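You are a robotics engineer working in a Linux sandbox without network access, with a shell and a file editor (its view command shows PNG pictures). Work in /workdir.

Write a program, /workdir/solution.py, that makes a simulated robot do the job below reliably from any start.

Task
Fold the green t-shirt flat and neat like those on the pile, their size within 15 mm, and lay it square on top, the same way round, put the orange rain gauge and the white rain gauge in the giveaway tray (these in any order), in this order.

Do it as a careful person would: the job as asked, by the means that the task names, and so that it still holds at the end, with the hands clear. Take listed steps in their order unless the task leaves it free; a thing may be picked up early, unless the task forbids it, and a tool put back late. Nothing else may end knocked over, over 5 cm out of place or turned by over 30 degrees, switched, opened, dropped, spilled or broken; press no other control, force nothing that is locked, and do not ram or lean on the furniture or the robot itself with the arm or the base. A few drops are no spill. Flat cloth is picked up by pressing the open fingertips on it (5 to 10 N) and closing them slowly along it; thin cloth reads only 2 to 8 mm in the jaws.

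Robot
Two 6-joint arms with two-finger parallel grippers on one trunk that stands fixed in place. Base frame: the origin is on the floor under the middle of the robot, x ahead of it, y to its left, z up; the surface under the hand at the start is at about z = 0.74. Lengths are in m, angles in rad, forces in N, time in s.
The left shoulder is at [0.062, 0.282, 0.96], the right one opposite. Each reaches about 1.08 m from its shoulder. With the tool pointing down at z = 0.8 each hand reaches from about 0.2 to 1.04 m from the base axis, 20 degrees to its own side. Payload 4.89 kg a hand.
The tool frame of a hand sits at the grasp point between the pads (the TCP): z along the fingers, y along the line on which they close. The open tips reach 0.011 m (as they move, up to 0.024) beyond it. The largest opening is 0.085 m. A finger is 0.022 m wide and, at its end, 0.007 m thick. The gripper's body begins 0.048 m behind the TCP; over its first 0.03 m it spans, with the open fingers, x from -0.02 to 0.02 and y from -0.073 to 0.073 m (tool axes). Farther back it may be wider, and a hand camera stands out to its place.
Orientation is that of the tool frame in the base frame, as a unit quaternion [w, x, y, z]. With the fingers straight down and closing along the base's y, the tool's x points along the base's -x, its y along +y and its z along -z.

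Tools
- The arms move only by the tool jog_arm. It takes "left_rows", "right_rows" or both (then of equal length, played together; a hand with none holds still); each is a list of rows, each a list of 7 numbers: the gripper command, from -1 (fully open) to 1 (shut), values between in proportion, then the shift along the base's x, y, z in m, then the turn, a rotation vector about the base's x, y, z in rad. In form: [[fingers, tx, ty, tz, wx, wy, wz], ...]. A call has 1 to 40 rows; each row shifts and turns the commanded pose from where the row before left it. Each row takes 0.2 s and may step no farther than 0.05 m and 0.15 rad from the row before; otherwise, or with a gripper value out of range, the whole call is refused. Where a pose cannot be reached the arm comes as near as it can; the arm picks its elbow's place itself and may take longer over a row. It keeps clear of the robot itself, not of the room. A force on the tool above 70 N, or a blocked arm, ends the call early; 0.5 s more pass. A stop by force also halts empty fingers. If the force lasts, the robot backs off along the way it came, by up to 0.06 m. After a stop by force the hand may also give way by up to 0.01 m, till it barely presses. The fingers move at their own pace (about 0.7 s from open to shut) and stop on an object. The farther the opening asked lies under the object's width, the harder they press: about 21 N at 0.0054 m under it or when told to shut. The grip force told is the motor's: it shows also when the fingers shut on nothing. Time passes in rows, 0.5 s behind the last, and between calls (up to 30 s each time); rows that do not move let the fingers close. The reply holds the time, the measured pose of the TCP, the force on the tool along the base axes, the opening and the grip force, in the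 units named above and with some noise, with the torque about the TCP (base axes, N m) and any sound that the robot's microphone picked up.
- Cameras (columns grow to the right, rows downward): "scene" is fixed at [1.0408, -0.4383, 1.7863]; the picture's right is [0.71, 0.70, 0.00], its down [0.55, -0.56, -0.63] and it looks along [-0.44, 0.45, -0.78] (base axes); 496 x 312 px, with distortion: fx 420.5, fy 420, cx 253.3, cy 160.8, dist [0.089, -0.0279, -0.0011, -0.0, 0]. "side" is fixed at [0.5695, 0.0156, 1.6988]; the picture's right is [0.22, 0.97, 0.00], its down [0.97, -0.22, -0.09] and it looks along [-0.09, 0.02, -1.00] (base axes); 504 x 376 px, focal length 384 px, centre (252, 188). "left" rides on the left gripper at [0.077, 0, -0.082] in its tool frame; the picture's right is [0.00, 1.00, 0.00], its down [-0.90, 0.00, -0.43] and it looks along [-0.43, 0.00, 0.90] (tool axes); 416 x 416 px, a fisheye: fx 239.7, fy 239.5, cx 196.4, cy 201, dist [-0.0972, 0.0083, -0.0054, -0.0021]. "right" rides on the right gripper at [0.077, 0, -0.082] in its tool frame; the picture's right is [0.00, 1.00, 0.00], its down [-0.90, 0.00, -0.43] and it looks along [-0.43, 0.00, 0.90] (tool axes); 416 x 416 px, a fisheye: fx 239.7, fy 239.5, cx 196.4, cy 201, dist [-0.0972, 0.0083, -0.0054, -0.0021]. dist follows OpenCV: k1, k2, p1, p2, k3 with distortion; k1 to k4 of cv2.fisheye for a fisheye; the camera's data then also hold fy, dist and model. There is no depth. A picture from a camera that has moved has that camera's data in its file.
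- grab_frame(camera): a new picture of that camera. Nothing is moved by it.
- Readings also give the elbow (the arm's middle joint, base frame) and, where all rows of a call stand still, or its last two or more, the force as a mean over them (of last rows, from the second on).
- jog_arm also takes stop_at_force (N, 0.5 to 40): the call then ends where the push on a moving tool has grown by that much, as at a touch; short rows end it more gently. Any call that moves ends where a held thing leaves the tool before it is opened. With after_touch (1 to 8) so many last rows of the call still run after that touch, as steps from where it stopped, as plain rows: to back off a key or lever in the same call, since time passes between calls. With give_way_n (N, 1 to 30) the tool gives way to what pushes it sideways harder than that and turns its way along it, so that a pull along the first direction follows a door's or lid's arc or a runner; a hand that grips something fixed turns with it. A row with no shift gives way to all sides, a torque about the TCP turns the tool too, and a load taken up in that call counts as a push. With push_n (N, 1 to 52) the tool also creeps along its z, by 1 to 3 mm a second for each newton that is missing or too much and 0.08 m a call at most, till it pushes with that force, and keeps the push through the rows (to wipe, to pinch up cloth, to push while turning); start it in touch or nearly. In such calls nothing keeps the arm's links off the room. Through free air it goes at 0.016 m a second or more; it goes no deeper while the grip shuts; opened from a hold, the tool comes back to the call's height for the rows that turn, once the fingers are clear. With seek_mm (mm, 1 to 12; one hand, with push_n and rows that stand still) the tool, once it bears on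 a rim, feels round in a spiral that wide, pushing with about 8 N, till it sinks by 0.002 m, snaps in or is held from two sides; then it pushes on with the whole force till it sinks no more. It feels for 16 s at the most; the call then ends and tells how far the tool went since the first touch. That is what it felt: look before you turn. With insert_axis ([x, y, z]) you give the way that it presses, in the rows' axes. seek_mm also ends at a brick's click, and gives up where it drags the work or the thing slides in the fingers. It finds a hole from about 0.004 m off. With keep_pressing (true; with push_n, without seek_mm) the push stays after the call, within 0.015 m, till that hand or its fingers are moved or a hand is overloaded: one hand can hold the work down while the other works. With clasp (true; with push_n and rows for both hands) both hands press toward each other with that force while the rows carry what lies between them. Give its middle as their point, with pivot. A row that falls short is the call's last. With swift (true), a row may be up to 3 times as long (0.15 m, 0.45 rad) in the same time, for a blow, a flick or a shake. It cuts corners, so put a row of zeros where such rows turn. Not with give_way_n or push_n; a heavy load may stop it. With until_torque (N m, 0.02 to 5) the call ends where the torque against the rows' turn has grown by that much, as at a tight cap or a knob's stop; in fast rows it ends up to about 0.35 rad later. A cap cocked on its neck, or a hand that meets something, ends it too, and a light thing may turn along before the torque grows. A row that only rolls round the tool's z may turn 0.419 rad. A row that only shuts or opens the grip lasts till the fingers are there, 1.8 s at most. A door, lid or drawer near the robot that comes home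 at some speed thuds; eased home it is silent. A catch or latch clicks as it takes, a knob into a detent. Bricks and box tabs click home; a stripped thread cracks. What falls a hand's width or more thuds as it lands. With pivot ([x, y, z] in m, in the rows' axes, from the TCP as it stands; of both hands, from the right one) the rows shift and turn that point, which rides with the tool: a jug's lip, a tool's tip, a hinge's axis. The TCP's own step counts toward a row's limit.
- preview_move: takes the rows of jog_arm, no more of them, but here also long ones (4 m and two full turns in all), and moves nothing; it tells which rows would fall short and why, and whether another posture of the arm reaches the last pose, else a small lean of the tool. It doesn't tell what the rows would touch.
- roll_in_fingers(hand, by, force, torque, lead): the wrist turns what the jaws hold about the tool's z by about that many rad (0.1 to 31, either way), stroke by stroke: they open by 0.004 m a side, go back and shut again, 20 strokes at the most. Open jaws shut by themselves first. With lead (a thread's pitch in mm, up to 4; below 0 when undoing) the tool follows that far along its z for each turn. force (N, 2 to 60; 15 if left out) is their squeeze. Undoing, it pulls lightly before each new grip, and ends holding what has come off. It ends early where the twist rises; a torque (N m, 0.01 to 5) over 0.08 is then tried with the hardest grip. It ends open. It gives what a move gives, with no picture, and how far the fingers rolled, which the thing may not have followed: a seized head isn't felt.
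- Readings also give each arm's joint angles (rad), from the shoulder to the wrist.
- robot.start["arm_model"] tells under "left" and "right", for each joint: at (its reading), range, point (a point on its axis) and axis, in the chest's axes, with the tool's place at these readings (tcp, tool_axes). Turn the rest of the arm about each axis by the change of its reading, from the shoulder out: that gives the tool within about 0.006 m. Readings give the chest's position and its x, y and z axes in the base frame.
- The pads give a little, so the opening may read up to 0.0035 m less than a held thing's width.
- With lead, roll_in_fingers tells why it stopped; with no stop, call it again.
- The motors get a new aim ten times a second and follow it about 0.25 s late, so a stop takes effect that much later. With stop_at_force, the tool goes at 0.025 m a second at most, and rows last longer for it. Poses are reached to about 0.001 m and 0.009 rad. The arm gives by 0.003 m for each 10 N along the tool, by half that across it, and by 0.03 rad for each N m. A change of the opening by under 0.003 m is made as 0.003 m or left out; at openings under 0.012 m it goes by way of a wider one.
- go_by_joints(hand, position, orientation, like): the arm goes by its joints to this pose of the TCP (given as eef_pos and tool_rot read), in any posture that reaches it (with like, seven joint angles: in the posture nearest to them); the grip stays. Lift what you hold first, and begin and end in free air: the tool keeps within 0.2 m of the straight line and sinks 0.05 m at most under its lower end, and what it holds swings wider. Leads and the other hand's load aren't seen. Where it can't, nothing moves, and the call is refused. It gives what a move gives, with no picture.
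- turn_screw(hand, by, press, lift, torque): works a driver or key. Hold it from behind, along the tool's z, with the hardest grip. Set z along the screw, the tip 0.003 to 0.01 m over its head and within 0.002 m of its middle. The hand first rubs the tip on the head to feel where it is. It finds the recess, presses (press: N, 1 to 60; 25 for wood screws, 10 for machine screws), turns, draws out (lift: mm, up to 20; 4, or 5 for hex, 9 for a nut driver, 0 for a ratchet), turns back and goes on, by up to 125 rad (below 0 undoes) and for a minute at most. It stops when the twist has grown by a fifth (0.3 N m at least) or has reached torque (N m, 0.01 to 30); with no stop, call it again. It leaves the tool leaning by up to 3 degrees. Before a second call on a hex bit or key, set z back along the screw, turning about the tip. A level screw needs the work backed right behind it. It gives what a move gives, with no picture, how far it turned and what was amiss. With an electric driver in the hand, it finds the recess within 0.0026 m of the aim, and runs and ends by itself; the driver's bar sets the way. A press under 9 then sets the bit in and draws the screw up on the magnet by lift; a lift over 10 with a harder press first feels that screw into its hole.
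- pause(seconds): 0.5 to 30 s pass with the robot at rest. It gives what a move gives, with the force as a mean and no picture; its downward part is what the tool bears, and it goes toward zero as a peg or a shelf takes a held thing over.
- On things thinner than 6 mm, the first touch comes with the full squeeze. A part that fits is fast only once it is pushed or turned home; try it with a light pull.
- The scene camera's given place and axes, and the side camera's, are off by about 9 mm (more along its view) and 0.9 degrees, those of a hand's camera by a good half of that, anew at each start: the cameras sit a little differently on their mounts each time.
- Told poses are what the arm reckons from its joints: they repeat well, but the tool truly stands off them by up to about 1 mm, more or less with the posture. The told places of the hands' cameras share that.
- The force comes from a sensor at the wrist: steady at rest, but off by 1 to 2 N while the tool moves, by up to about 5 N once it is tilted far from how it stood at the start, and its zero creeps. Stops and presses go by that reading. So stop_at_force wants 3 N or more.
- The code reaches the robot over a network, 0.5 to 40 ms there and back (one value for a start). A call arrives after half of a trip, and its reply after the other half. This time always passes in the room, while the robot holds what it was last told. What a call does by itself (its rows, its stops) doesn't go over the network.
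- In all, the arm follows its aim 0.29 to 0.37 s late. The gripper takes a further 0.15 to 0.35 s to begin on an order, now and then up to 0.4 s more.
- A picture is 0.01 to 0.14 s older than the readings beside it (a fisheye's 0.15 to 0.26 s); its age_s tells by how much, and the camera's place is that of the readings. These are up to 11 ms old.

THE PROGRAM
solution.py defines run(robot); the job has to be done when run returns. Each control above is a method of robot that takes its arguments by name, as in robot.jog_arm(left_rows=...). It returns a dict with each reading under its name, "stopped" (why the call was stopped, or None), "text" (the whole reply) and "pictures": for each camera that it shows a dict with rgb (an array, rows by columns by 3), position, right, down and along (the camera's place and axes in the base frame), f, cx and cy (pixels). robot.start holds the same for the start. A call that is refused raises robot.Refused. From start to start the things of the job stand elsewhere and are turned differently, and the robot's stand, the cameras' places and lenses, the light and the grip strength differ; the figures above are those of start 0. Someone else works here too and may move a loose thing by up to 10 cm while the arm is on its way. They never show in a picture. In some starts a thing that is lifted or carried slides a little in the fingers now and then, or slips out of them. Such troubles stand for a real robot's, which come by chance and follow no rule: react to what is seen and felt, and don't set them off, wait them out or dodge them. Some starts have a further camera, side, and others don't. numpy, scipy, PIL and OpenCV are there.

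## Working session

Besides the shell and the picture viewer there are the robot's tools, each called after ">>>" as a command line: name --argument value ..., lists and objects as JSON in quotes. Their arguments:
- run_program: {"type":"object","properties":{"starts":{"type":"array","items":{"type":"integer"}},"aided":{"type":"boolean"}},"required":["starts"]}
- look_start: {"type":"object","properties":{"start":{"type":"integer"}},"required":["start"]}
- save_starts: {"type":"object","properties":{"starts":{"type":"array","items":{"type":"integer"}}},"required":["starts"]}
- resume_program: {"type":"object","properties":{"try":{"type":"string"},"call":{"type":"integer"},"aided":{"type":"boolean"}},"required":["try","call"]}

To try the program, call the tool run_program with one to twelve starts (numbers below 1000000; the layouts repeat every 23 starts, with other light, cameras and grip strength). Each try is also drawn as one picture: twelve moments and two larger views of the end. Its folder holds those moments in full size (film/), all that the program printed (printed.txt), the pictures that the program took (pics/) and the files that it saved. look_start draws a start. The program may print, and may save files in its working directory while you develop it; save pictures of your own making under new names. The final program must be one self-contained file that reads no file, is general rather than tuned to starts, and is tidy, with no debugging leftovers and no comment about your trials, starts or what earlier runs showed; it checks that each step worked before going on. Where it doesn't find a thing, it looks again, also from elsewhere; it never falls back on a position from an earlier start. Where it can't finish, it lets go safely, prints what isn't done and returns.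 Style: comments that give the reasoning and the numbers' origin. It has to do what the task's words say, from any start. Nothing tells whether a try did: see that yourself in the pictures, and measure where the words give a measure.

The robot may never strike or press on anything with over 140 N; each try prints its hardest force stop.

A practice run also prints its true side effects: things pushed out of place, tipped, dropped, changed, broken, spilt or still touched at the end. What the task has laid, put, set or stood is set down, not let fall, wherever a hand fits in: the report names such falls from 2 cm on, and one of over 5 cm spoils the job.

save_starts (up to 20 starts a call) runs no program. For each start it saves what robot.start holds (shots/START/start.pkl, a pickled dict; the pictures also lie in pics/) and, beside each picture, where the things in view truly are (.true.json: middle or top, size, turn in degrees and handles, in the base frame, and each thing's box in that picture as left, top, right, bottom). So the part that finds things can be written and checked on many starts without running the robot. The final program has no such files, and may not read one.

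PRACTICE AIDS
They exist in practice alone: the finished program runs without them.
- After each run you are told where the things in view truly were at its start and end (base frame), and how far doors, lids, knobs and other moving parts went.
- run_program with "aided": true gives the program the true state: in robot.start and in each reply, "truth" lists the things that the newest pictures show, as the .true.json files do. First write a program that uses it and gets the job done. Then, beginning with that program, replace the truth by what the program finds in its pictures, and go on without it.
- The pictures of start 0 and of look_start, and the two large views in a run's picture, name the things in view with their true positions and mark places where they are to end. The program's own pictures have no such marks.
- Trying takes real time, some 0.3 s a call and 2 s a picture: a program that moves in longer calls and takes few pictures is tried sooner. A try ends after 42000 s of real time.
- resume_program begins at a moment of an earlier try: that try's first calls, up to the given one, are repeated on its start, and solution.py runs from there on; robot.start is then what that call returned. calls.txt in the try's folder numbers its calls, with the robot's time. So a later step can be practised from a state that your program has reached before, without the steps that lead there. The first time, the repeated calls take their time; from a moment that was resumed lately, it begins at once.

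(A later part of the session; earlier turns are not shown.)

```bash
cd /workdir && cat solution.py && wc -l src/*.py dev/prog.py && cat tmp/dr.sh && cat tmp/cat.py && ls runs | tail -30
```

```text
import sys; sys.path.insert(0,'/workdir/dev')
import hook,x33
def run(robot): hook.go(robot,x33.f)
   272 src/a_kinematics.py
   282 src/b_pictures.py
   133 src/c_arms.py
   272 src/d_things.py
   143 src/e_pile.py
   420 src/f_shirt.py
    41 src/g_run.py
  1575 dev/prog.py
  3138 total
cd /workdir; n=0
for o in "$@"; do n=$((n+1)); OMP_NUM_THREADS=1 python dev/dry.py $o > tmp/o$n.txt 2>&1 & [ $((n%2)) = 0 ] && wait; done; wait; n=0
for o in "$@"; do n=$((n+1)); echo "== $o"; grep -vE "limit -0.01|calright" tmp/o$n.txt | awk '/^ /{if(h)print h; h=""; print; next} /SETBACK|FAIL|Error/{print; h=""; next} {h=substr($0,1,22)}' | cut -c1-260; done
import glob,sys
def build(upto='z'):
    return '\n\n'.join(open(f).read() for f in sorted(glob.glob('/workdir/src/*.py')) if f.split('/')[-1][0]<=upto)
if __name__=='__main__': open('/workdir/dev/prog.py','w').write(build(*sys.argv[1:]))
028_start77
028_start88
029_start53
030_start102
030_start104
030_start109
030_start111
030_start97
030_start98
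031_start102
032_start102
033_start102
034_start102
035_start102
036_start102
037_start102
038_start102
039_start102
040_start102
041_start102
042_start102
043_start102
044_start102
045_start102
046_start102
047_start111
048_start111
049_start111
050_start111
051_start111
```

```bash
cd /workdir && cat src/a_kinematics.py src/b_pictures.py
```

```text
"""Fold the green t-shirt, lay it on the pile, then stand both rain gauges in the giveaway tray.

Spreading and folding the shirt takes two hands and most of the table that both can reach. So the gauges and
the tray are first set aside, and the pile is pushed into the hands' common reach; tray and pile go back to
their places afterwards. Everything is found with the hand cameras. Places on the table are complex numbers
x + iy in the base frame, and ways (directions) are complex numbers of size 1.
"""
import re
from contextlib import suppress
from functools import lru_cache
from itertools import cycle, product

import cv2
import numpy as np
from scipy import ndimage
from scipy.optimize import least_squares
from scipy.spatial import cKDTree
from scipy.spatial.distance import cdist
from scipy.spatial.transform import Rotation

HANDS = ("left", "right")
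SIDE = {"left": 1.0, "right": -1.0}
UP = np.array([0.0, 0.0, 1.0])
TABLE = 0.74


class Setback(Exception):
    """A step did not work out; the caller lets go, looks again and goes on from what it sees."""


def cx(xy):
    return xy[..., 0] + 1j * xy[..., 1]


def vec(z):
    return np.stack([np.real(z), np.imag(z)], -1)


def xyz(point, z):
    return np.stack(np.broadcast_arrays(np.real(point), np.imag(point), z), -1).astype(float)


def direction(z):
    return z / (abs(z) + 1e-12)


def turned(angle):
    return np.exp(1j * angle)


def wrap(angle):
    return (angle + np.pi) % (2 * np.pi) - np.pi


# ---------------------------------------------------------------------------------------------------------
# Tool poses, reach and clearance

# The arms' geometry and joint ranges, as in robot.start["arm_model"]; the shoulder's range is cut where the
# elbow would meet the mast behind it.
BASE = {h: np.array([0.06, 0.42 * SIDE[h], 0.96]) for h in HANDS}
UPPER_ARM, FOREARM, WRIST_OFFSET, WRIST_LINK, TOOL_LENGTH = 0.425, 0.392, 0.134, 0.1, 0.242
JOINT_LOW = np.array([-2.967, -0.9, 0.035, -1.152, -2.967, -3.054])
JOINT_HIGH = np.array([2.967, 1.955, 2.862, 4.765, 2.967, 3.054])
FINGERS_DOWN = Rotation.from_quat([0, 1, 0, 0])
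MAX_OPENING = 0.085
TIPS, OPEN_TIPS = 0.023, 0.011  # how far the nearly shut and the open fingers end beyond the TCP

# An arm is covered by rows of balls between its points (first, last, count, radius): fingers, palm, the hand's
# body, camera, two wrist links, forearm and upper arm. The robot's own guard halts an arm when these balls are
# about 0.01 from each other or from the beam that carries the arms, as preview_move tells.
HAND_POINTS = [[0, 0, 0], [0, 0, -0.04], [0, -0.035, -0.07], [0, 0.035, -0.07], [0, 0, -0.11], [0.077, 0, -0.1]]
BALL_ROWS = ((0, 1, 3, 0.034), (2, 3, 3, 0.03), (4, 6, 7, 0.042), (5, 5, 1, 0.025), (6, 7, 5, 0.05), (7, 8, 5, 0.05),
             (8, 9, 12, 0.05), (10, 11, 9, 0.09))
BALL_WEIGHTS = np.vstack([np.linspace(*np.eye(12)[[first, last]], count) for first, last, count, _ in BALL_ROWS])
BALL_RADII = np.concatenate([[radius] * count for *_, count, radius in BALL_ROWS])
HAND_BALLS, UPPER_ARM_BALLS = slice(19), slice(-9, None)
BEAM = np.array([[0.12, y, 0.77, 0.045] for y in np.linspace(-0.52, 0.52, 41)])
CLEARANCE = 0.028


def pose(point, z, yaw=0.0, lean=0j):
    """A tool pose as six numbers: place, yaw (not wrapped; at 0 the fingers close along y), and the lean,
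    which is the way toward which the fingers point times their angle from straight down."""
    return np.array([point.real, point.imag, z, yaw, lean.real, lean.imag], float)


def rotation_of(p):
    return Rotation.from_rotvec([p[5], -p[4], 0]) * Rotation.from_euler("z", p[3]) * FINGERS_DOWN


def shifted(p, by=0j, dz=0.0):
    return p + pose(by, dz)


def advanced(p, distance):
    """The pose moved along its fingers."""
    step = rotation_of(p).apply(distance * UP)
    return shifted(p, cx(step), step[2])


def outward(hand, point):
    """Heading of the arm's plane when its tool is over a point."""
    ray = point - cx(BASE[hand])
    return np.angle(ray) + SIDE[hand] * np.arcsin(WRIST_OFFSET / max(abs(ray), 0.2))


def posture(hand, p):
    """Joint angles and the places of elbow, wrist and wrist end with the elbow up, or None if out of reach."""
    side, axes = SIDE[hand], rotation_of(p).as_matrix()
    end = p[:3] - TOOL_LENGTH * axes[:, 2] - BASE[hand]
    if abs(cx(end)) < WRIST_OFFSET + 0.02:
        return None
    pan = np.angle(cx(end)) + side * np.arcsin(WRIST_OFFSET / abs(cx(end)))
    out, across = np.array([[np.cos(pan), np.sin(pan), 0], [-np.sin(pan), np.cos(pan), 0]])
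    link = (axes[:, 2] @ out) * UP - axes[2, 2] * out
    link /= np.linalg.norm(link) + 1e-12
    wrist = end - WRIST_LINK * link
    r, z = wrist @ out, wrist[2]
    cosine = (r * r + z * z - UPPER_ARM ** 2 - FOREARM ** 2) / (2 * UPPER_ARM * FOREARM)
    if abs(cosine) > 1:
        return None
    bend = np.arccos(cosine)
    lift = np.arctan2(r, z) - np.arctan2(FOREARM * np.sin(bend), UPPER_ARM + FOREARM * cosine)
    pitch = (lift + bend + np.arctan2(link[2], link @ out) + 1.35) % (2 * np.pi) - 1.35
    swing = wrap(np.pi / 2 + side * np.arcsin(np.clip(axes[:, 2] @ across, -1, 1)))
    roll = side * np.arctan2(-axes[:, 1] @ link, -axes[:, 0] @ link)
    elbow = UPPER_ARM * (np.sin(lift) * out + np.cos(lift) * UP)
    return np.array([-side * pan, lift, bend, pitch, swing, roll]), BASE[hand] + np.array([elbow, r * out + z * UP, end])


def limbs(hand, p):
    """Middles and radii of the balls that cover the arm."""
    joints, (elbow, wrist, end) = posture(hand, p)
    inward = -SIDE[hand] * WRIST_OFFSET * xyz(1j * turned(-SIDE[hand] * joints[0]), 0)
    points = np.vstack([p[:3] + rotation_of(p).apply(HAND_POINTS), end, wrist + inward, wrist, elbow, elbow + inward,
                        BASE[hand] + inward])
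    return np.c_[BALL_WEIGHTS @ points, BALL_RADII]


def gap(first, second):
    return np.min(cdist(first[:, :3], second[:, :3]) - first[:, 3:] - second[:, 3])


def reachable(hand, p, bend=0.3):
    """In reach with the elbow still bent, off the joints' stops, without the wrist rolling over, and with the hand
    clear of its own upper arm and of the beam."""
    found = posture(hand, p)
    if found is None or abs(p[3] - outward(hand, cx(p))) > 3.2:
        return False
    joints = found[0]
    if joints[2] < bend or np.any(joints < JOINT_LOW + 0.06) or np.any(joints > JOINT_HIGH - 0.06):
        return False
    balls = limbs(hand, p)
    return bool(gap(balls[HAND_BALLS], np.vstack([balls[UPPER_ARM_BALLS], BEAM])) > 0.02)


def leaned(hand, point, z, yaw=0.0, lean=0j, beyond=0.0):
    """The pose that the arm reaches with the least further lean (outward, or inward near its base), or None.
    The place is that of the point which lies `beyond` the TCP."""
    way = turned(outward(hand, point)) * np.sign(abs(point - cx(BASE[hand])) - 0.5)
    for more in np.arange(0, 1.3, 0.05):
        p = advanced(pose(point, z, yaw, lean + more * way), -beyond)
        if reachable(hand, p):
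            return p
    return None


def nearly_over(hand, point, z):
    """The pose over a point, or as little nearer to the arm's base as the reach demands."""
    inward = direction(cx(BASE[hand]) - point)
    poses = (leaned(hand, point + distance * inward, z) for distance in np.arange(0, 0.5, 0.02))
    return next((p for p in poses if p is not None), None)


def least_gap(path, checks=8):
    """The least distance between the arms on straight moves along a path of pose pairs."""
    least = 1.0
    for a, b in zip(path, path[1:]):
        for k in np.arange(1, checks + 1) / checks:
            between = {h: a[h] + k * (b[h] - a[h]) for h in HANDS}
            if all(posture(h, p) for h, p in between.items()):
                least = min(least, gap(*[limbs(h, between[h]) for h in HANDS]))
    return least


def in_reach(*steps):
    return all(p is not None for step in steps for p in step.values())


def pinch_options(hand, point, closing, surface, turn, shift):
    """Costs and poses for pinching cloth. The tool leans only about the line on which the fingers close,
    so both tips bear on the cloth; where that is not enough, that line swivels."""
    options = []
    for swivel in (0, 0.4, -0.4, 0.8, -0.8, 1.2, -1.2, 1.57):
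        for half_turns in (-1, 0, 1):
            yaw = wrap(np.angle(closing) - np.pi / 2 + swivel) + half_turns * np.pi
            twist = max(abs(yaw - outward(hand, point)), abs(yaw + turn - outward(hand, point + shift)))
            for lean in (0, 0.17, -0.17, 0.34, -0.34, 0.5, -0.5, 0.65, -0.65) if twist < 2.8 else ():
                # A leaning tip, 0.022 wide, meets the cloth with its corner.
                tips = pose(point, surface - 0.0005 + 0.008 * abs(np.sin(lean)), yaw, lean * turned(yaw))
                options.append((abs(swivel) + 0.8 * abs(lean) + 0.1 * twist, advanced(tips, 0.001 - TIPS)))
    return sorted(options, key=lambda option: option[0])


def plan_pinch(targets, surface=TABLE, turn=0.0, shift=0j, standing=None):
    """The cheapest poses for one or two hands that are in reach and clear of each other, or None.
    targets holds (point, closing way) by hand; the wrists keep room for the turn and shift to come;
    standing is the pose of a hand that stays."""
    options = {h: pinch_options(h, *targets[h], surface, turn, shift) if h in targets else [(0, standing)]
               for h in HANDS}

    @lru_cache(None)
    def balls(hand, k):
        """The arm at the pinch and on its way down to it."""
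        low = options[hand][k][1]
        high = shifted(low, dz=0.08 * (hand in targets))
        fits = reachable(hand, low) and reachable(hand, high, 0.15) if hand in targets else posture(hand, low)
        return fits and (limbs(hand, low), limbs(hand, high))

    costs = np.add.outer(*[[option[0] for option in options[h]] for h in HANDS])
    for i, j in zip(*np.unravel_index(np.argsort(costs, axis=None, kind="stable"), costs.shape)):
        left, right = balls("left", i), balls("right", j)
        if left and right and min(map(gap, left, right)) > CLEARANCE:
            return {h: options[h][k][1] for h, k in zip(HANDS, (i, j)) if h in targets}
    return None


def turn_between(first, last):
    """The turn from one line between the hands to another, the way round that does not cross the arms."""
    return np.angle(last / 1j) - np.angle(first / 1j)


class Hold:
    """Cloth pinched by both hands: the middle between the fingertips and the line from the right to the left.
    Hands that hold a fold keep the lean with which they took it; at loose corners they need not."""

    def __init__(self, poses, corners=False):
        self.poses = {h: pose(cx(p), p[2], p[3]) for h, p in poses.items()} if corners else poses
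        left, right = (cx(advanced(poses[h], TIPS)) for h in HANDS)
        self.middle, self.line = (left + right) / 2, left - right

    def at(self, middle, line, z, tilt=0.0, lean=0j):
        """Poses with the fingertips at the ends of line, the left ones lower by tilt. The tools turn along with
        the cloth, and each wrist leans out to its own side if the arms come too near. A pose that cannot be is None."""
        turn = turn_between(self.line, line)
        leans = {h: cx(p[4:]) * turned(turn) + lean for h, p in self.poses.items()}
        # Leaning by over 0.75 near the table would bring the hand's camera down on it.
        leans = {h: lean * 0.75 / max(abs(lean), 0.75) for h, lean in leans.items()}
        best, most = dict.fromkeys(HANDS), CLEARANCE - 0.012
        for apart in sorted(product((0, 0.12, 0.24, 0.36), repeat=2), key=sum):
            poses = {h: leaned(h, middle + SIDE[h] * line / 2, z - SIDE[h] * tilt / 2, p[3] + turn,
                               leans[h] - 1j * SIDE[h] * apart[h == "right"], TIPS)
                     for h, p in self.poses.items()}
            room = gap(*[limbs(h, poses[h]) for h in HANDS]) if in_reach(poses) else 0
            if room > most:
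                best, most = poses, room
            if room == 0 or room > CLEARANCE + 0.005:
                break
        return best

    def nearest(self, way, middle, *args, **options):
        """That middle, or as little farther that way as the hands need to be there with some reach to spare."""
        middles = middle + way * np.arange(0, 0.23, 0.01)
        return next((m for m in middles if in_reach(self.at(m - 0.01 * way, *args, **options))), middle)

    def swung(self, first, last, tilt=0.0):
        """Steps from one (middle, line, height) to another along which the hands keep their distance."""
        (a, line, low), (b, end, high) = first, last
        turn = turn_between(line, end)
        shares = np.linspace(0, 1, 2 + int(abs(turn) / 0.35 + (abs(b - a) + abs(high - low)) / 0.25))[1:]
        return [self.at(a + k * (b - a), line * abs(end / line) ** k * turned(k * turn), low + k * (high - low), k * tilt)
                for k in shares]
# ---------------------------------------------------------------------------------------------------------
# Pictures

AXES = ("right", "down", "along")


def project(cam, points):
    """Pixels of points in a hand camera (cv2.fisheye's model); the lens shows about 1 rad round its axis."""
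    x, y, z = ((points - cam["position"]) @ cam[axis] for axis in AXES)
    r, k = np.hypot(x, y) + 1e-12, cam["dist"]
    t = np.arctan2(r, z)
    scale = t * np.polyval([k[3], k[2], k[1], k[0], 1], t * t) / r
    pixels = np.stack([cam["cx"] + cam["f"] * x * scale, cam["cy"] + cam["fy"] * y * scale], -1)
    return np.where(t[..., None] < 1.0, pixels, -9)


def colours(cam, points, z):
    """The picture's colours at a table of points at one height; black where they are out of view."""
    pixels = project(cam, xyz(points, z)).astype(np.float32)
    return cv2.remap(cam["rgb"], pixels[..., 0], pixels[..., 1], cv2.INTER_LINEAR).astype(np.float32)


def remounted(cam, error):
    """The camera shifted and turned by an error that is given along its own axes."""
    axes = np.array([cam[k] for k in AXES]).T
    true_axes = axes @ Rotation.from_rotvec(error[3:]).as_matrix()
    return {**cam, "position": cam["position"] + axes @ error[:3], **dict(zip(AXES, true_axes.T))}


def fit_mount(sightings, guess):
    """A hand camera's mount error, a mark's place and the misfit in pixels, from the mark's pixels in many poses.
    The weights are 0.3 px of noise and the mount's stated tolerance of 5 mm and half a degree."""
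    def misfit(x):
        pixels = [project(remounted(cam, x[:6]), x[6:]) - pixel for cam, pixel in sightings]
        return np.concatenate([np.ravel(pixels) / 0.3, x[:3] / 0.005, x[3:6] / 0.009])
    fit = least_squares(misfit, np.r_[np.zeros(6), guess], loss="soft_l1", f_scale=2, x_scale=0.01)
    return fit.x[:6], fit.x[6:], 0.3 * np.sqrt(np.mean(fit.fun[:-6] ** 2))


class Grid:
    """A level raster between two corners, drawn as the robot sees it: ahead is up, left is left."""

    def __init__(self, low, high, step):
        self.corner, self.step = high, step
        rows, columns = np.indices(np.round(vec(high - low) / step).astype(int))
        self.points = self.place(rows, columns)

    def place(self, rows, columns):
        return self.corner - self.step * (rows + 1j * columns)

    def index(self, points):
        return np.moveaxis(vec(self.corner - points), -1, 0) / self.step


def around(point, radius, step):
    return Grid(point - radius * (1 + 1j), point + radius * (1 + 1j), step)


def inside(points, middle, way, size):
    """Which points lie in a rectangle whose size is its length along way + i * its width."""
    off = (points - middle) / way
    return (np.abs(off.real) < size.real / 2) & (np.abs(off.imag) < size.imag / 2)


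def least_box(points, way):
    """Middle, way (of its four, the nearest to the given one) and size of the least rectangle round points."""
    turn = turned(np.radians(cv2.minAreaRect((vec(points) * 1e3).astype(np.float32))[2]))
    turn *= 1j ** np.round(np.angle(way / turn) / (np.pi / 2))
    points = points / turn
    low, high = complex(points.real.min(), points.imag.min()), complex(points.real.max(), points.imag.max())
    return turn * (low + high) / 2, turn, high - low


def chroma(view):
    """Shares of red, green and blue, which shadows hardly change."""
    view = cv2.GaussianBlur(view, (0, 0), 0.8) + 3
    return np.moveaxis(view / view.sum(-1, keepdims=True), -1, 0)


def blobs(mask, least):
    """The connected parts of a mask that have at least so many cells, largest first."""
    labels, _ = ndimage.label(mask)
    sizes = np.bincount(labels.ravel())[1:]
    return [labels == k + 1 for k in np.argsort(-sizes) if sizes[k] >= least]


def brightness_steps(cam, line, way, distances):
    """How the brightness jumps across a line in the table's plane that is shifted that way by each distance."""
    light = np.log(colours(cam, line + way * distances[:, None], TABLE).mean(-1) + 20)
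    return np.median(ndimage.gaussian_filter1d(light, 1.5, axis=0, order=1), axis=1)


# The gauges are tubes, 0.04 wide at the mouth, on dark feet 0.048 wide.
GAUGES = ("orange", "white")
GAUGE_HEIGHT, FOOT_TOP = 0.095, 0.004
TRAY_SIZE, TRAY_RIM = 0.16 + 0.13j, TABLE + 0.04


def gauge_scores(cam, colour, places):
    """How much each place looks like that gauge standing on the table, as the least of four log contrasts. The white
    tube has the table's colour, but both show a lighter tube, a dark mouth and the front of a dark foot, which is
    grey unlike the tray's blue wall."""
    places = places[:, None]
    arc = direction(cx(cam["position"]) - places) * turned(np.linspace(-1.3, 1.3, 9))
    foot = colours(cam, places + 0.0205 * arc, TABLE + FOOT_TOP) + 10
    grey, foot = 1.1 - 1.3 * np.abs(np.log(foot[..., 2] / foot[..., 0])).mean(1), foot.max(-1)
    ground = colours(cam, places + 0.03 * arc, TABLE).max(-1) + 10
    base, wall = (colours(cam, places + 0.018 * arc[:, 3:6], TABLE + height) + 10 for height in (0.025, 0.06))
    mouth = colours(cam, places + 0.011 * turned(np.arange(6) * np.pi / 3), TABLE + GAUGE_HEIGHT) + 10
    ring = np.sort(np.log(ground / foot), 1)[:, :6].mean(1)
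    tube = np.log(np.minimum(wall.max(-1).min(1), 1.15 * base.max(-1).mean(1)) / foot.mean(1)) + 0.1
    hollow = np.log(ground.mean(1) / mouth.min(-1).mean(1)) + 0.2
    red, green_, blue = np.log(wall.mean(1)).T
    orange = red - blue > 0.35
    tinted = orange if colour == "orange" else ~orange & (np.abs(red - green_) < 0.2)
    return np.min([ring, tube, hollow, grey], 0) * tinted


def find_gauge(cam, colour, places):
    """The gauge's place, to a millimetre, from among places a few millimetres apart; None if it does not show.
    A gauge in plain view scores 0.6 and more; other things seldom reach 0.5."""
    for _ in range(2):
        places = places.ravel()
        scores = gauge_scores(cam, colour, places)
        place = places[(scores >= scores.max() - 0.1) & (np.abs(places - places[np.argmax(scores)]) < 0.008)].mean()
        places = around(place, 0.008, 0.001).points
    return place if scores.max() > 0.52 else None


def rim_chroma(cam, grid):
    """Chroma at the height of the tray's rim. The table fills most of the view, so it serves as white."""
    view = colours(cam, grid.points, TRAY_RIM)
    return chroma(view / np.median(view[view.sum(-1) > 0], axis=0) * 150)


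def find_tray(cam, grid):
    """Middle and long way of the blue rectangle that is nearest to the tray's rim in size, or None."""
    red, green_, blue = rim_chroma(cam, grid)
    best, tolerance = None, 0.05
    for mask in blobs((blue > 0.43) & (green_ > red + 0.035), 0.008 / grid.step ** 2):
        for way in (1, 1j):
            middle, way, size = least_box(grid.points[mask], way)
            if abs(size - TRAY_SIZE) < tolerance:
                best, tolerance = (middle, way), abs(size - TRAY_SIZE)
    return best


def tray_load(cam, middle, way):
    """Points on each gauge that is in the tray; from right above they are patches on its blue floor."""
    grid = around(middle, 0.2, 0.002)
    red, _, blue = rim_chroma(cam, grid)
    within, orange = inside(grid.points, middle, way, TRAY_SIZE - 0.012 - 0.012j), red > blue + 0.15
    masks = ndimage.binary_fill_holes(orange), (blue < 0.4) & ~ndimage.binary_dilation(orange, iterations=3)
    patches = [blobs(ndimage.binary_opening(mask & within, iterations=3), 0.0007 / grid.step ** 2) for mask in masks]
    return {colour: grid.points[found[0]] for colour, found in zip(GAUGES, patches) if found}


def green(view):
    red, green_, blue = np.moveaxis(view, -1, 0)
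    return (green_ > 1.5 * blue + 4) & (green_ > 1.05 * red)


def drops(grid, view):
    """Middle and way to the collar of each dark drop that is printed on green cloth; its point shows the way."""
    cloth, blue, found = green(view), chroma(view)[2], []
    if cloth.any():
        ink = ndimage.binary_fill_holes(cloth) & (blue > 0.5 * (np.median(blue[cloth]) + 0.45))
        for mask in blobs(ink, 0.0012 / grid.step ** 2):
            middle = grid.points[mask].mean()
            points = grid.points[mask] - middle
            axis = direction(np.sqrt(np.sum(points ** 2)))
            found.append((middle, axis * np.sign(np.sum((points / axis).real ** 3))))
    return found


def find_drop(cam, near, z):
    grid = around(near, 0.13, 0.001)
    return min(drops(grid, colours(cam, grid.points, z)), key=lambda drop: abs(drop[0] - near), default=None)


def cloth_mask(view):
    """Green cloth with its print; the edge lies halfway between the table's colour and the cloth's."""
    sure = green(view)
    if sure.sum() < 50:
        return sure
    tint = cv2.GaussianBlur(view[..., 1] - view[..., 2], (0, 0), 0.8)
    rim = ndimage.binary_dilation(sure, iterations=12) & ~ndimage.binary_dilation(sure, iterations=6)
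    edge = tint > 0.5 * (np.median(tint[sure]) + np.median(tint[rim]))
    mask = sure | (edge & ndimage.binary_dilation(sure, iterations=4))
    return ndimage.binary_fill_holes(ndimage.binary_opening(mask))


def resampled(points, step):
    """A closed polygon as points at equal steps."""
    points = np.append(points, points[0])
    run = np.r_[0, np.cumsum(np.abs(np.diff(points)))]
    return np.interp(np.arange(0, run[-1] - step / 2, step), run, points)


# The flat shirt, measured from above: real toward the collar, imaginary to its left, 0 between the collar's points.
HALF_OUTLINE = np.array([-0.019, -0.014 + 0.03j, 0.058j, -0.05 + 0.149j, -0.135 + 0.265j, -0.213 + 0.195j,
                         -0.197 + 0.167j, -0.478 + 0.168j])
SLEEVE_TIP, HEM_CORNER = HALF_OUTLINE[[4, 7]]
LETTERING, HALF_CHEST = -0.197, 0.178  # the line of letters runs from armpit to armpit
STEP = 0.002
PATTERN = resampled(np.r_[HALF_OUTLINE, HALF_OUTLINE[:0:-1].conj()], STEP)
# Stretches of that outline by distance from the neck: collar with one sleeve, and hem with 0.1 of each seam.
SLEEVE_PIECE, HEM_PIECE = (-0.075, 0.37), (0.63, len(PATTERN) * STEP - 0.63)


def mirrored(point, side):
    return point.real + 1j * side * point.imag


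class Shape:
    """Cloth as seen from above: its points, its outline and its print."""

    def __init__(self, grid, view, mask):
        self.grid, self.view, self.points = grid, view, grid.points[mask]
        self.middle, self.area = self.points.mean(), len(self.points) * grid.step ** 2
        contour = max(cv2.findContours(mask.astype(np.uint8), cv2.RETR_EXTERNAL, cv2.CHAIN_APPROX_NONE)[0], key=len)
        columns, rows = ndimage.gaussian_filter1d(contour[:, 0].astype(float), 1.5, axis=0, mode="wrap").T
        self.line = resampled(grid.place(rows, columns), STEP)
        self.drop = next((middle for middle, _ in drops(grid, view) if np.abs(self.points - middle).min() < 0.005), None)
        # Even a sliver of the drop tells: it is a third bluer than the table, and the cloth is far less blue.
        nearby, blueness = ndimage.binary_dilation(mask, iterations=10), (view[..., 2] + 10) / (view[..., 1] + 10)
        self.shows_print = np.sum(blueness[nearby] > 1.2 * np.median(blueness[nearby & ~mask])) * grid.step ** 2 > 5e-5

    def lettering(self):
        """The middle of the line of small letters under the drop and the way from it to the collar, or None.
        The letters are not resolved, but their line is bluer than the cloth 8 mm above and below it."""
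        if self.drop is None:
            return None
        ways, below = turned(np.arange(-np.pi, np.pi, 0.008)), np.arange(0.035, 0.078, 0.001)
        places = self.drop + ways[:, None, None] * (1j * np.linspace(-0.07, 0.07, 48) - below[:, None])
        red, _, blue = chroma(self.view)
        ink = ndimage.map_coordinates(blue - red, self.grid.index(places), order=1)
        ridge = np.clip(ink[:, 8:-8] - np.maximum(ink[:, :-16], ink[:, 16:]), -0.03, 0.15)
        # Each third of the line has to show, so that a fold over part of it is noticed.
        thirds = ridge.reshape(len(ways), -1, 3, 16).mean(-1)
        i, j = np.unravel_index(np.argmax(thirds.sum(-1)), thirds.shape[:2])
        return (self.drop - ways[i] * below[j + 8], ways[i]) if thirds[i, j].min() > 0.02 else None

    def notch(self, near):
        """The sharpest inward corner of the outline within 3 cm of a point, or None if it bends under 30 degrees."""
        bend = np.angle((self.line - np.roll(self.line, 7)) / (np.roll(self.line, -7) - self.line))
        bend[np.abs(self.line - near) > 0.03] = 0
        return self.line[np.argmax(bend)] if bend.max() > 0.5 else None

    def match(self, piece, side=1):
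        """Misfit, origin and way of the pattern with that piece laid on the stretch of the outline that fits best."""
        first, last = sorted(int(round(side * end / STEP)) for end in piece)
        part = PATTERN[np.arange(first, last) % len(PATTERN)]
        windows = self.line[(np.arange(len(self.line))[:, None] + np.arange(len(part))) % len(self.line)]
        middles, shape = windows.mean(1), part - part.mean()
        ways = direction((windows - middles[:, None]) @ shape.conj())
        misfits = np.sqrt(np.mean(np.abs(windows - middles[:, None] - ways[:, None] * shape) ** 2, 1))
        k = np.argmin(misfits)
        return misfits[k], middles[k] - ways[k] * part.mean(), ways[k]

    def tip(self, way, near=None):
        """The farthest point that way (within 3 cm of near, if given), and the way from it into the cloth."""
        line = self.line if near is None else self.line[np.argsort(np.abs(self.line - near))[:30]]
        tip = line[np.argmax((line / way).real)]
        return tip, direction(self.points[np.abs(self.points - tip) < 0.04].mean() - tip)

    def sleeve_tip(self, sides=(1, -1)):
        """The misfit of the flattest sleeve, its tip and the way from there into the cloth."""
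        misfit, origin, way, side = min((self.match(SLEEVE_PIECE, side) + (side,) for side in sides), key=lambda m: m[0])
        return (misfit, *self.tip(way * mirrored(0.1 + 1j, side), origin + way * mirrored(SLEEVE_TIP, side)))

    def reach(self, point, way):
        """How far that way from a point the cloth ends."""
        line = (self.line - point) / way
        return line.real[np.abs(line.imag) < 1.5 * STEP].max(initial=0)

    def edge(self, origin, out, half):
        """The line fitted to the edge that lies outward from origin: its middle, its normal and its largest bow."""
        across = np.linspace(-half, half, 21)
        depth = np.array([self.reach(origin + 1j * out * a, out) for a in across])
        slope, offset = np.polyfit(across, depth, 1)
        return origin + out * offset, out * turned(-np.arctan(slope)), np.abs(depth - offset - slope * across).max()
```

```bash
cd /workdir && cat src/c_arms.py
```

```text
# ---------------------------------------------------------------------------------------------------------
# Moving the arms

ROW_TIME = 0.2
STILL = {"time": 0.4}  # the arm follows 0.37 s late, and a picture is up to 0.26 s old
PLY = 0.0015  # jaws that read less than this are empty


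class Arms:
    def __init__(self, robot):
        self.robot, self.state = robot, robot.start
        self.opening = {h: robot.start[h + "_grip_width"] for h in HANDS}
        self.mount = {h: np.zeros(6) for h in HANDS}
        self.holding, self.left_over = set(), ()

    def pose(self, hand):
        w, x, y, z = self.state[hand + "_tool_rot"]
        rotation = Rotation.from_quat([x, y, z, w])
        fingers = rotation.apply(UP)
        lean = np.arccos(np.clip(-fingers[2], -1, 1)) * direction(cx(fingers))
        yaw = -(rotation_of(pose(0j, 0, 0, lean)).inv() * rotation).as_rotvec()[2]
        joints, place = self.state[hand + "_joint angles"], np.array(self.state[hand + "_eef_pos"])
        near = SIDE[hand] * (joints[6] - joints[0])
        return pose(cx(place), place[2], near + wrap(yaw - near), lean)

    def width(self, hand):
        return self.state[hand + "_grip_width"]

    def play(self, *steps, speed=0.24, **options):
        """Steps are dicts: a pose under a hand's name, an opening under "left_grip" or "right_grip",
        and a "speed" or a least "time". Returns why the arms stopped early, or None."""
        if not in_reach(*steps):
            raise Setback("a pose is out of reach")
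        hands = [h for h in HANDS if any(h in step or h + "_grip" in step for step in steps)]
        now, opening = {h: self.pose(h) for h in hands}, self.opening
        rows, asked = {h: [] for h in hands}, []
        stretch = 3 if options.get("swift") else 1
        for number, step in enumerate(steps):
            goal = {h: step.get(h, now[h]) for h in hands}
            opening = {h: step.get(h + "_grip", opening[h]) for h in HANDS}
            pace = min(step.get("speed", speed) * ROW_TIME, 0.049 * stretch)
            count = int(np.ceil(max([1, step.get("time", 0) / ROW_TIME - 1e-6]
                                    + [np.linalg.norm((goal[h] - now[h])[:3]) / pace for h in hands]
                                    + [np.linalg.norm((goal[h] - now[h])[3:]) / (0.13 * stretch) for h in hands])))
            for h in hands:
                between = np.linspace(now[h], goal[h], count + 1)
                rows[h] += [[np.clip(1 - 2 * opening[h] / MAX_OPENING, -1, 1), *(b - a)[:3],
                             *(rotation_of(b) * rotation_of(a).inv()).as_rotvec()] for a, b in zip(between, between[1:])]
            asked += [(number, opening)] * count
            now = goal
        for first in range(0, len(asked), 40):
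            self.state = self.robot.jog_arm(**{h + "_rows": np.array(rows[h][first:first + 40]).tolist() for h in hands},
                                            **options)
            row = re.search(r"row (\d+)", self.state["stopped"] or "")
            number, self.opening = asked[min(first + (int(row.group(1)) if row else 40), len(asked)) - 1]
            if self.state["stopped"]:
                self.left_over = steps[number:]
                return self.state["stopped"]
        # An arm that would meet the other one, or cannot reach, halts without a word.
        if any(np.linalg.norm((self.pose(h) - now[h])[:3]) > 0.025 for h in hands):
            return "an arm fell short"
        return None

    def move(self, *steps, **options):
        """Play steps to their end. Something that only shifts in the jaws can be reported as lost, so the
        opening decides whether it is."""
        for _ in range(4):
            stopped = self.play(*steps, **options)
            if any(self.width(h) < PLY for h in self.holding):
                raise Setback("the load slipped out of the fingers")
            if not stopped:
                return
            if "left the tool" not in stopped:
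                break
            steps = self.left_over
        raise Setback(stopped)

    def touches(self, *steps):
        """Play steps slowly; whether they ended at a touch."""
        return self.play(*steps, stop_at_force=3) is not None

    def travel(self, goals, *then, **grips):
        """Hands go to their goals, together or one after the other, whichever keeps them farthest apart."""
        if not in_reach(goals):
            raise Setback("a pose is out of reach")
        now = {h: self.pose(h) for h in HANDS}
        plans = [[goals]] + [[{h: goals[h]}, goals] for h in goals if len(goals) == 2]
        steps = max(plans, key=lambda plan: min(least_gap([now] + [{**now, **step} for step in plan]), 0.05))
        self.move(*[{**step, **grips, "speed": 0.55} for step in steps], *then, swift=True)

    def raised(self, hand, dz):
        p = self.pose(hand)
        return leaned(hand, cx(p), p[2] + dz, p[3], cx(p[4:]))

    def picture(self, hand):
        cam = dict(self.robot.grab_frame(camera=hand)["pictures"][hand])
        cam.update({key: np.array(cam[key], float) for key in ("position", *AXES)})
        return remounted(cam, self.mount[hand])

    def view(self, hand, point, z, **others):
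        """The picture of a hand whose open fingers aim at a point of the table from about that height."""
        self.travel({hand: leaned(hand, point, TABLE, beyond=z - TABLE), **others}, STILL, **{hand + "_grip": MAX_OPENING})
        return self.picture(hand)

    def calibrate(self, hand, point, z, find):
        """Learn a camera's mount error by looking at one mark from all round. find(cam, point) gives the mark's
        place at height z, or None. Returns the place, or None if the mark did not hold still or was hidden."""
        out, cams = outward(hand, point), []
        # Yaw and lean relative to the arm, the camera's distance, and where in the picture the mark is to lie.
        for yaw, lean, distance, right, down in (
                (1.7, 0.7, 0.45, 0, 0), (1.7, 0.3, 0.25, 0, -0.4), (0, 0.35, 0.4, 0.6, -0.2), (0, 0.3 + 0.5j, 0.3, 0, -0.2),
                (0, 0.7, 0.35, 0, -0.75), (0, 0.3 - 0.5j, 0.3, 0, -0.2), (0, 0.35, 0.4, -0.6, -0.2),
                (-1.7, 0.3, 0.25, 0, -0.4), (-1.7, 0.7, 0.45, 0, 0)):
            p = pose(point, z, out + yaw, lean * turned(out))
            ray = np.array([-0.43 - 0.9 * down, right, 0.9 - 0.43 * down])
            p[:3] -= rotation_of(p).apply(np.array([0.077, 0, -0.082]) + distance * ray / np.linalg.norm(ray))
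            p[2] = max(p[2], TABLE + 0.17)
            if reachable(hand, p):
                # A picture from where the arm has halted serves as well.
                with suppress(Setback):
                    self.travel({hand: p}, STILL)
                cams.append(self.picture(hand))
        error, mark = np.zeros(6), xyz(point, z)
        for _ in range(2):
            seen = [(cam, find(remounted(cam, error), cx(mark))) for cam in cams]
            sightings = [(cam, project(remounted(cam, error), xyz(found, mark[2]))) for cam, found in seen if found]
            if len(sightings) < 5:
                return None
            error, mark, misfit = fit_mount(sightings, mark)
        if misfit > 1.5:
            return None
        self.mount[hand] = self.mount[hand] + error
        return cx(mark)
```

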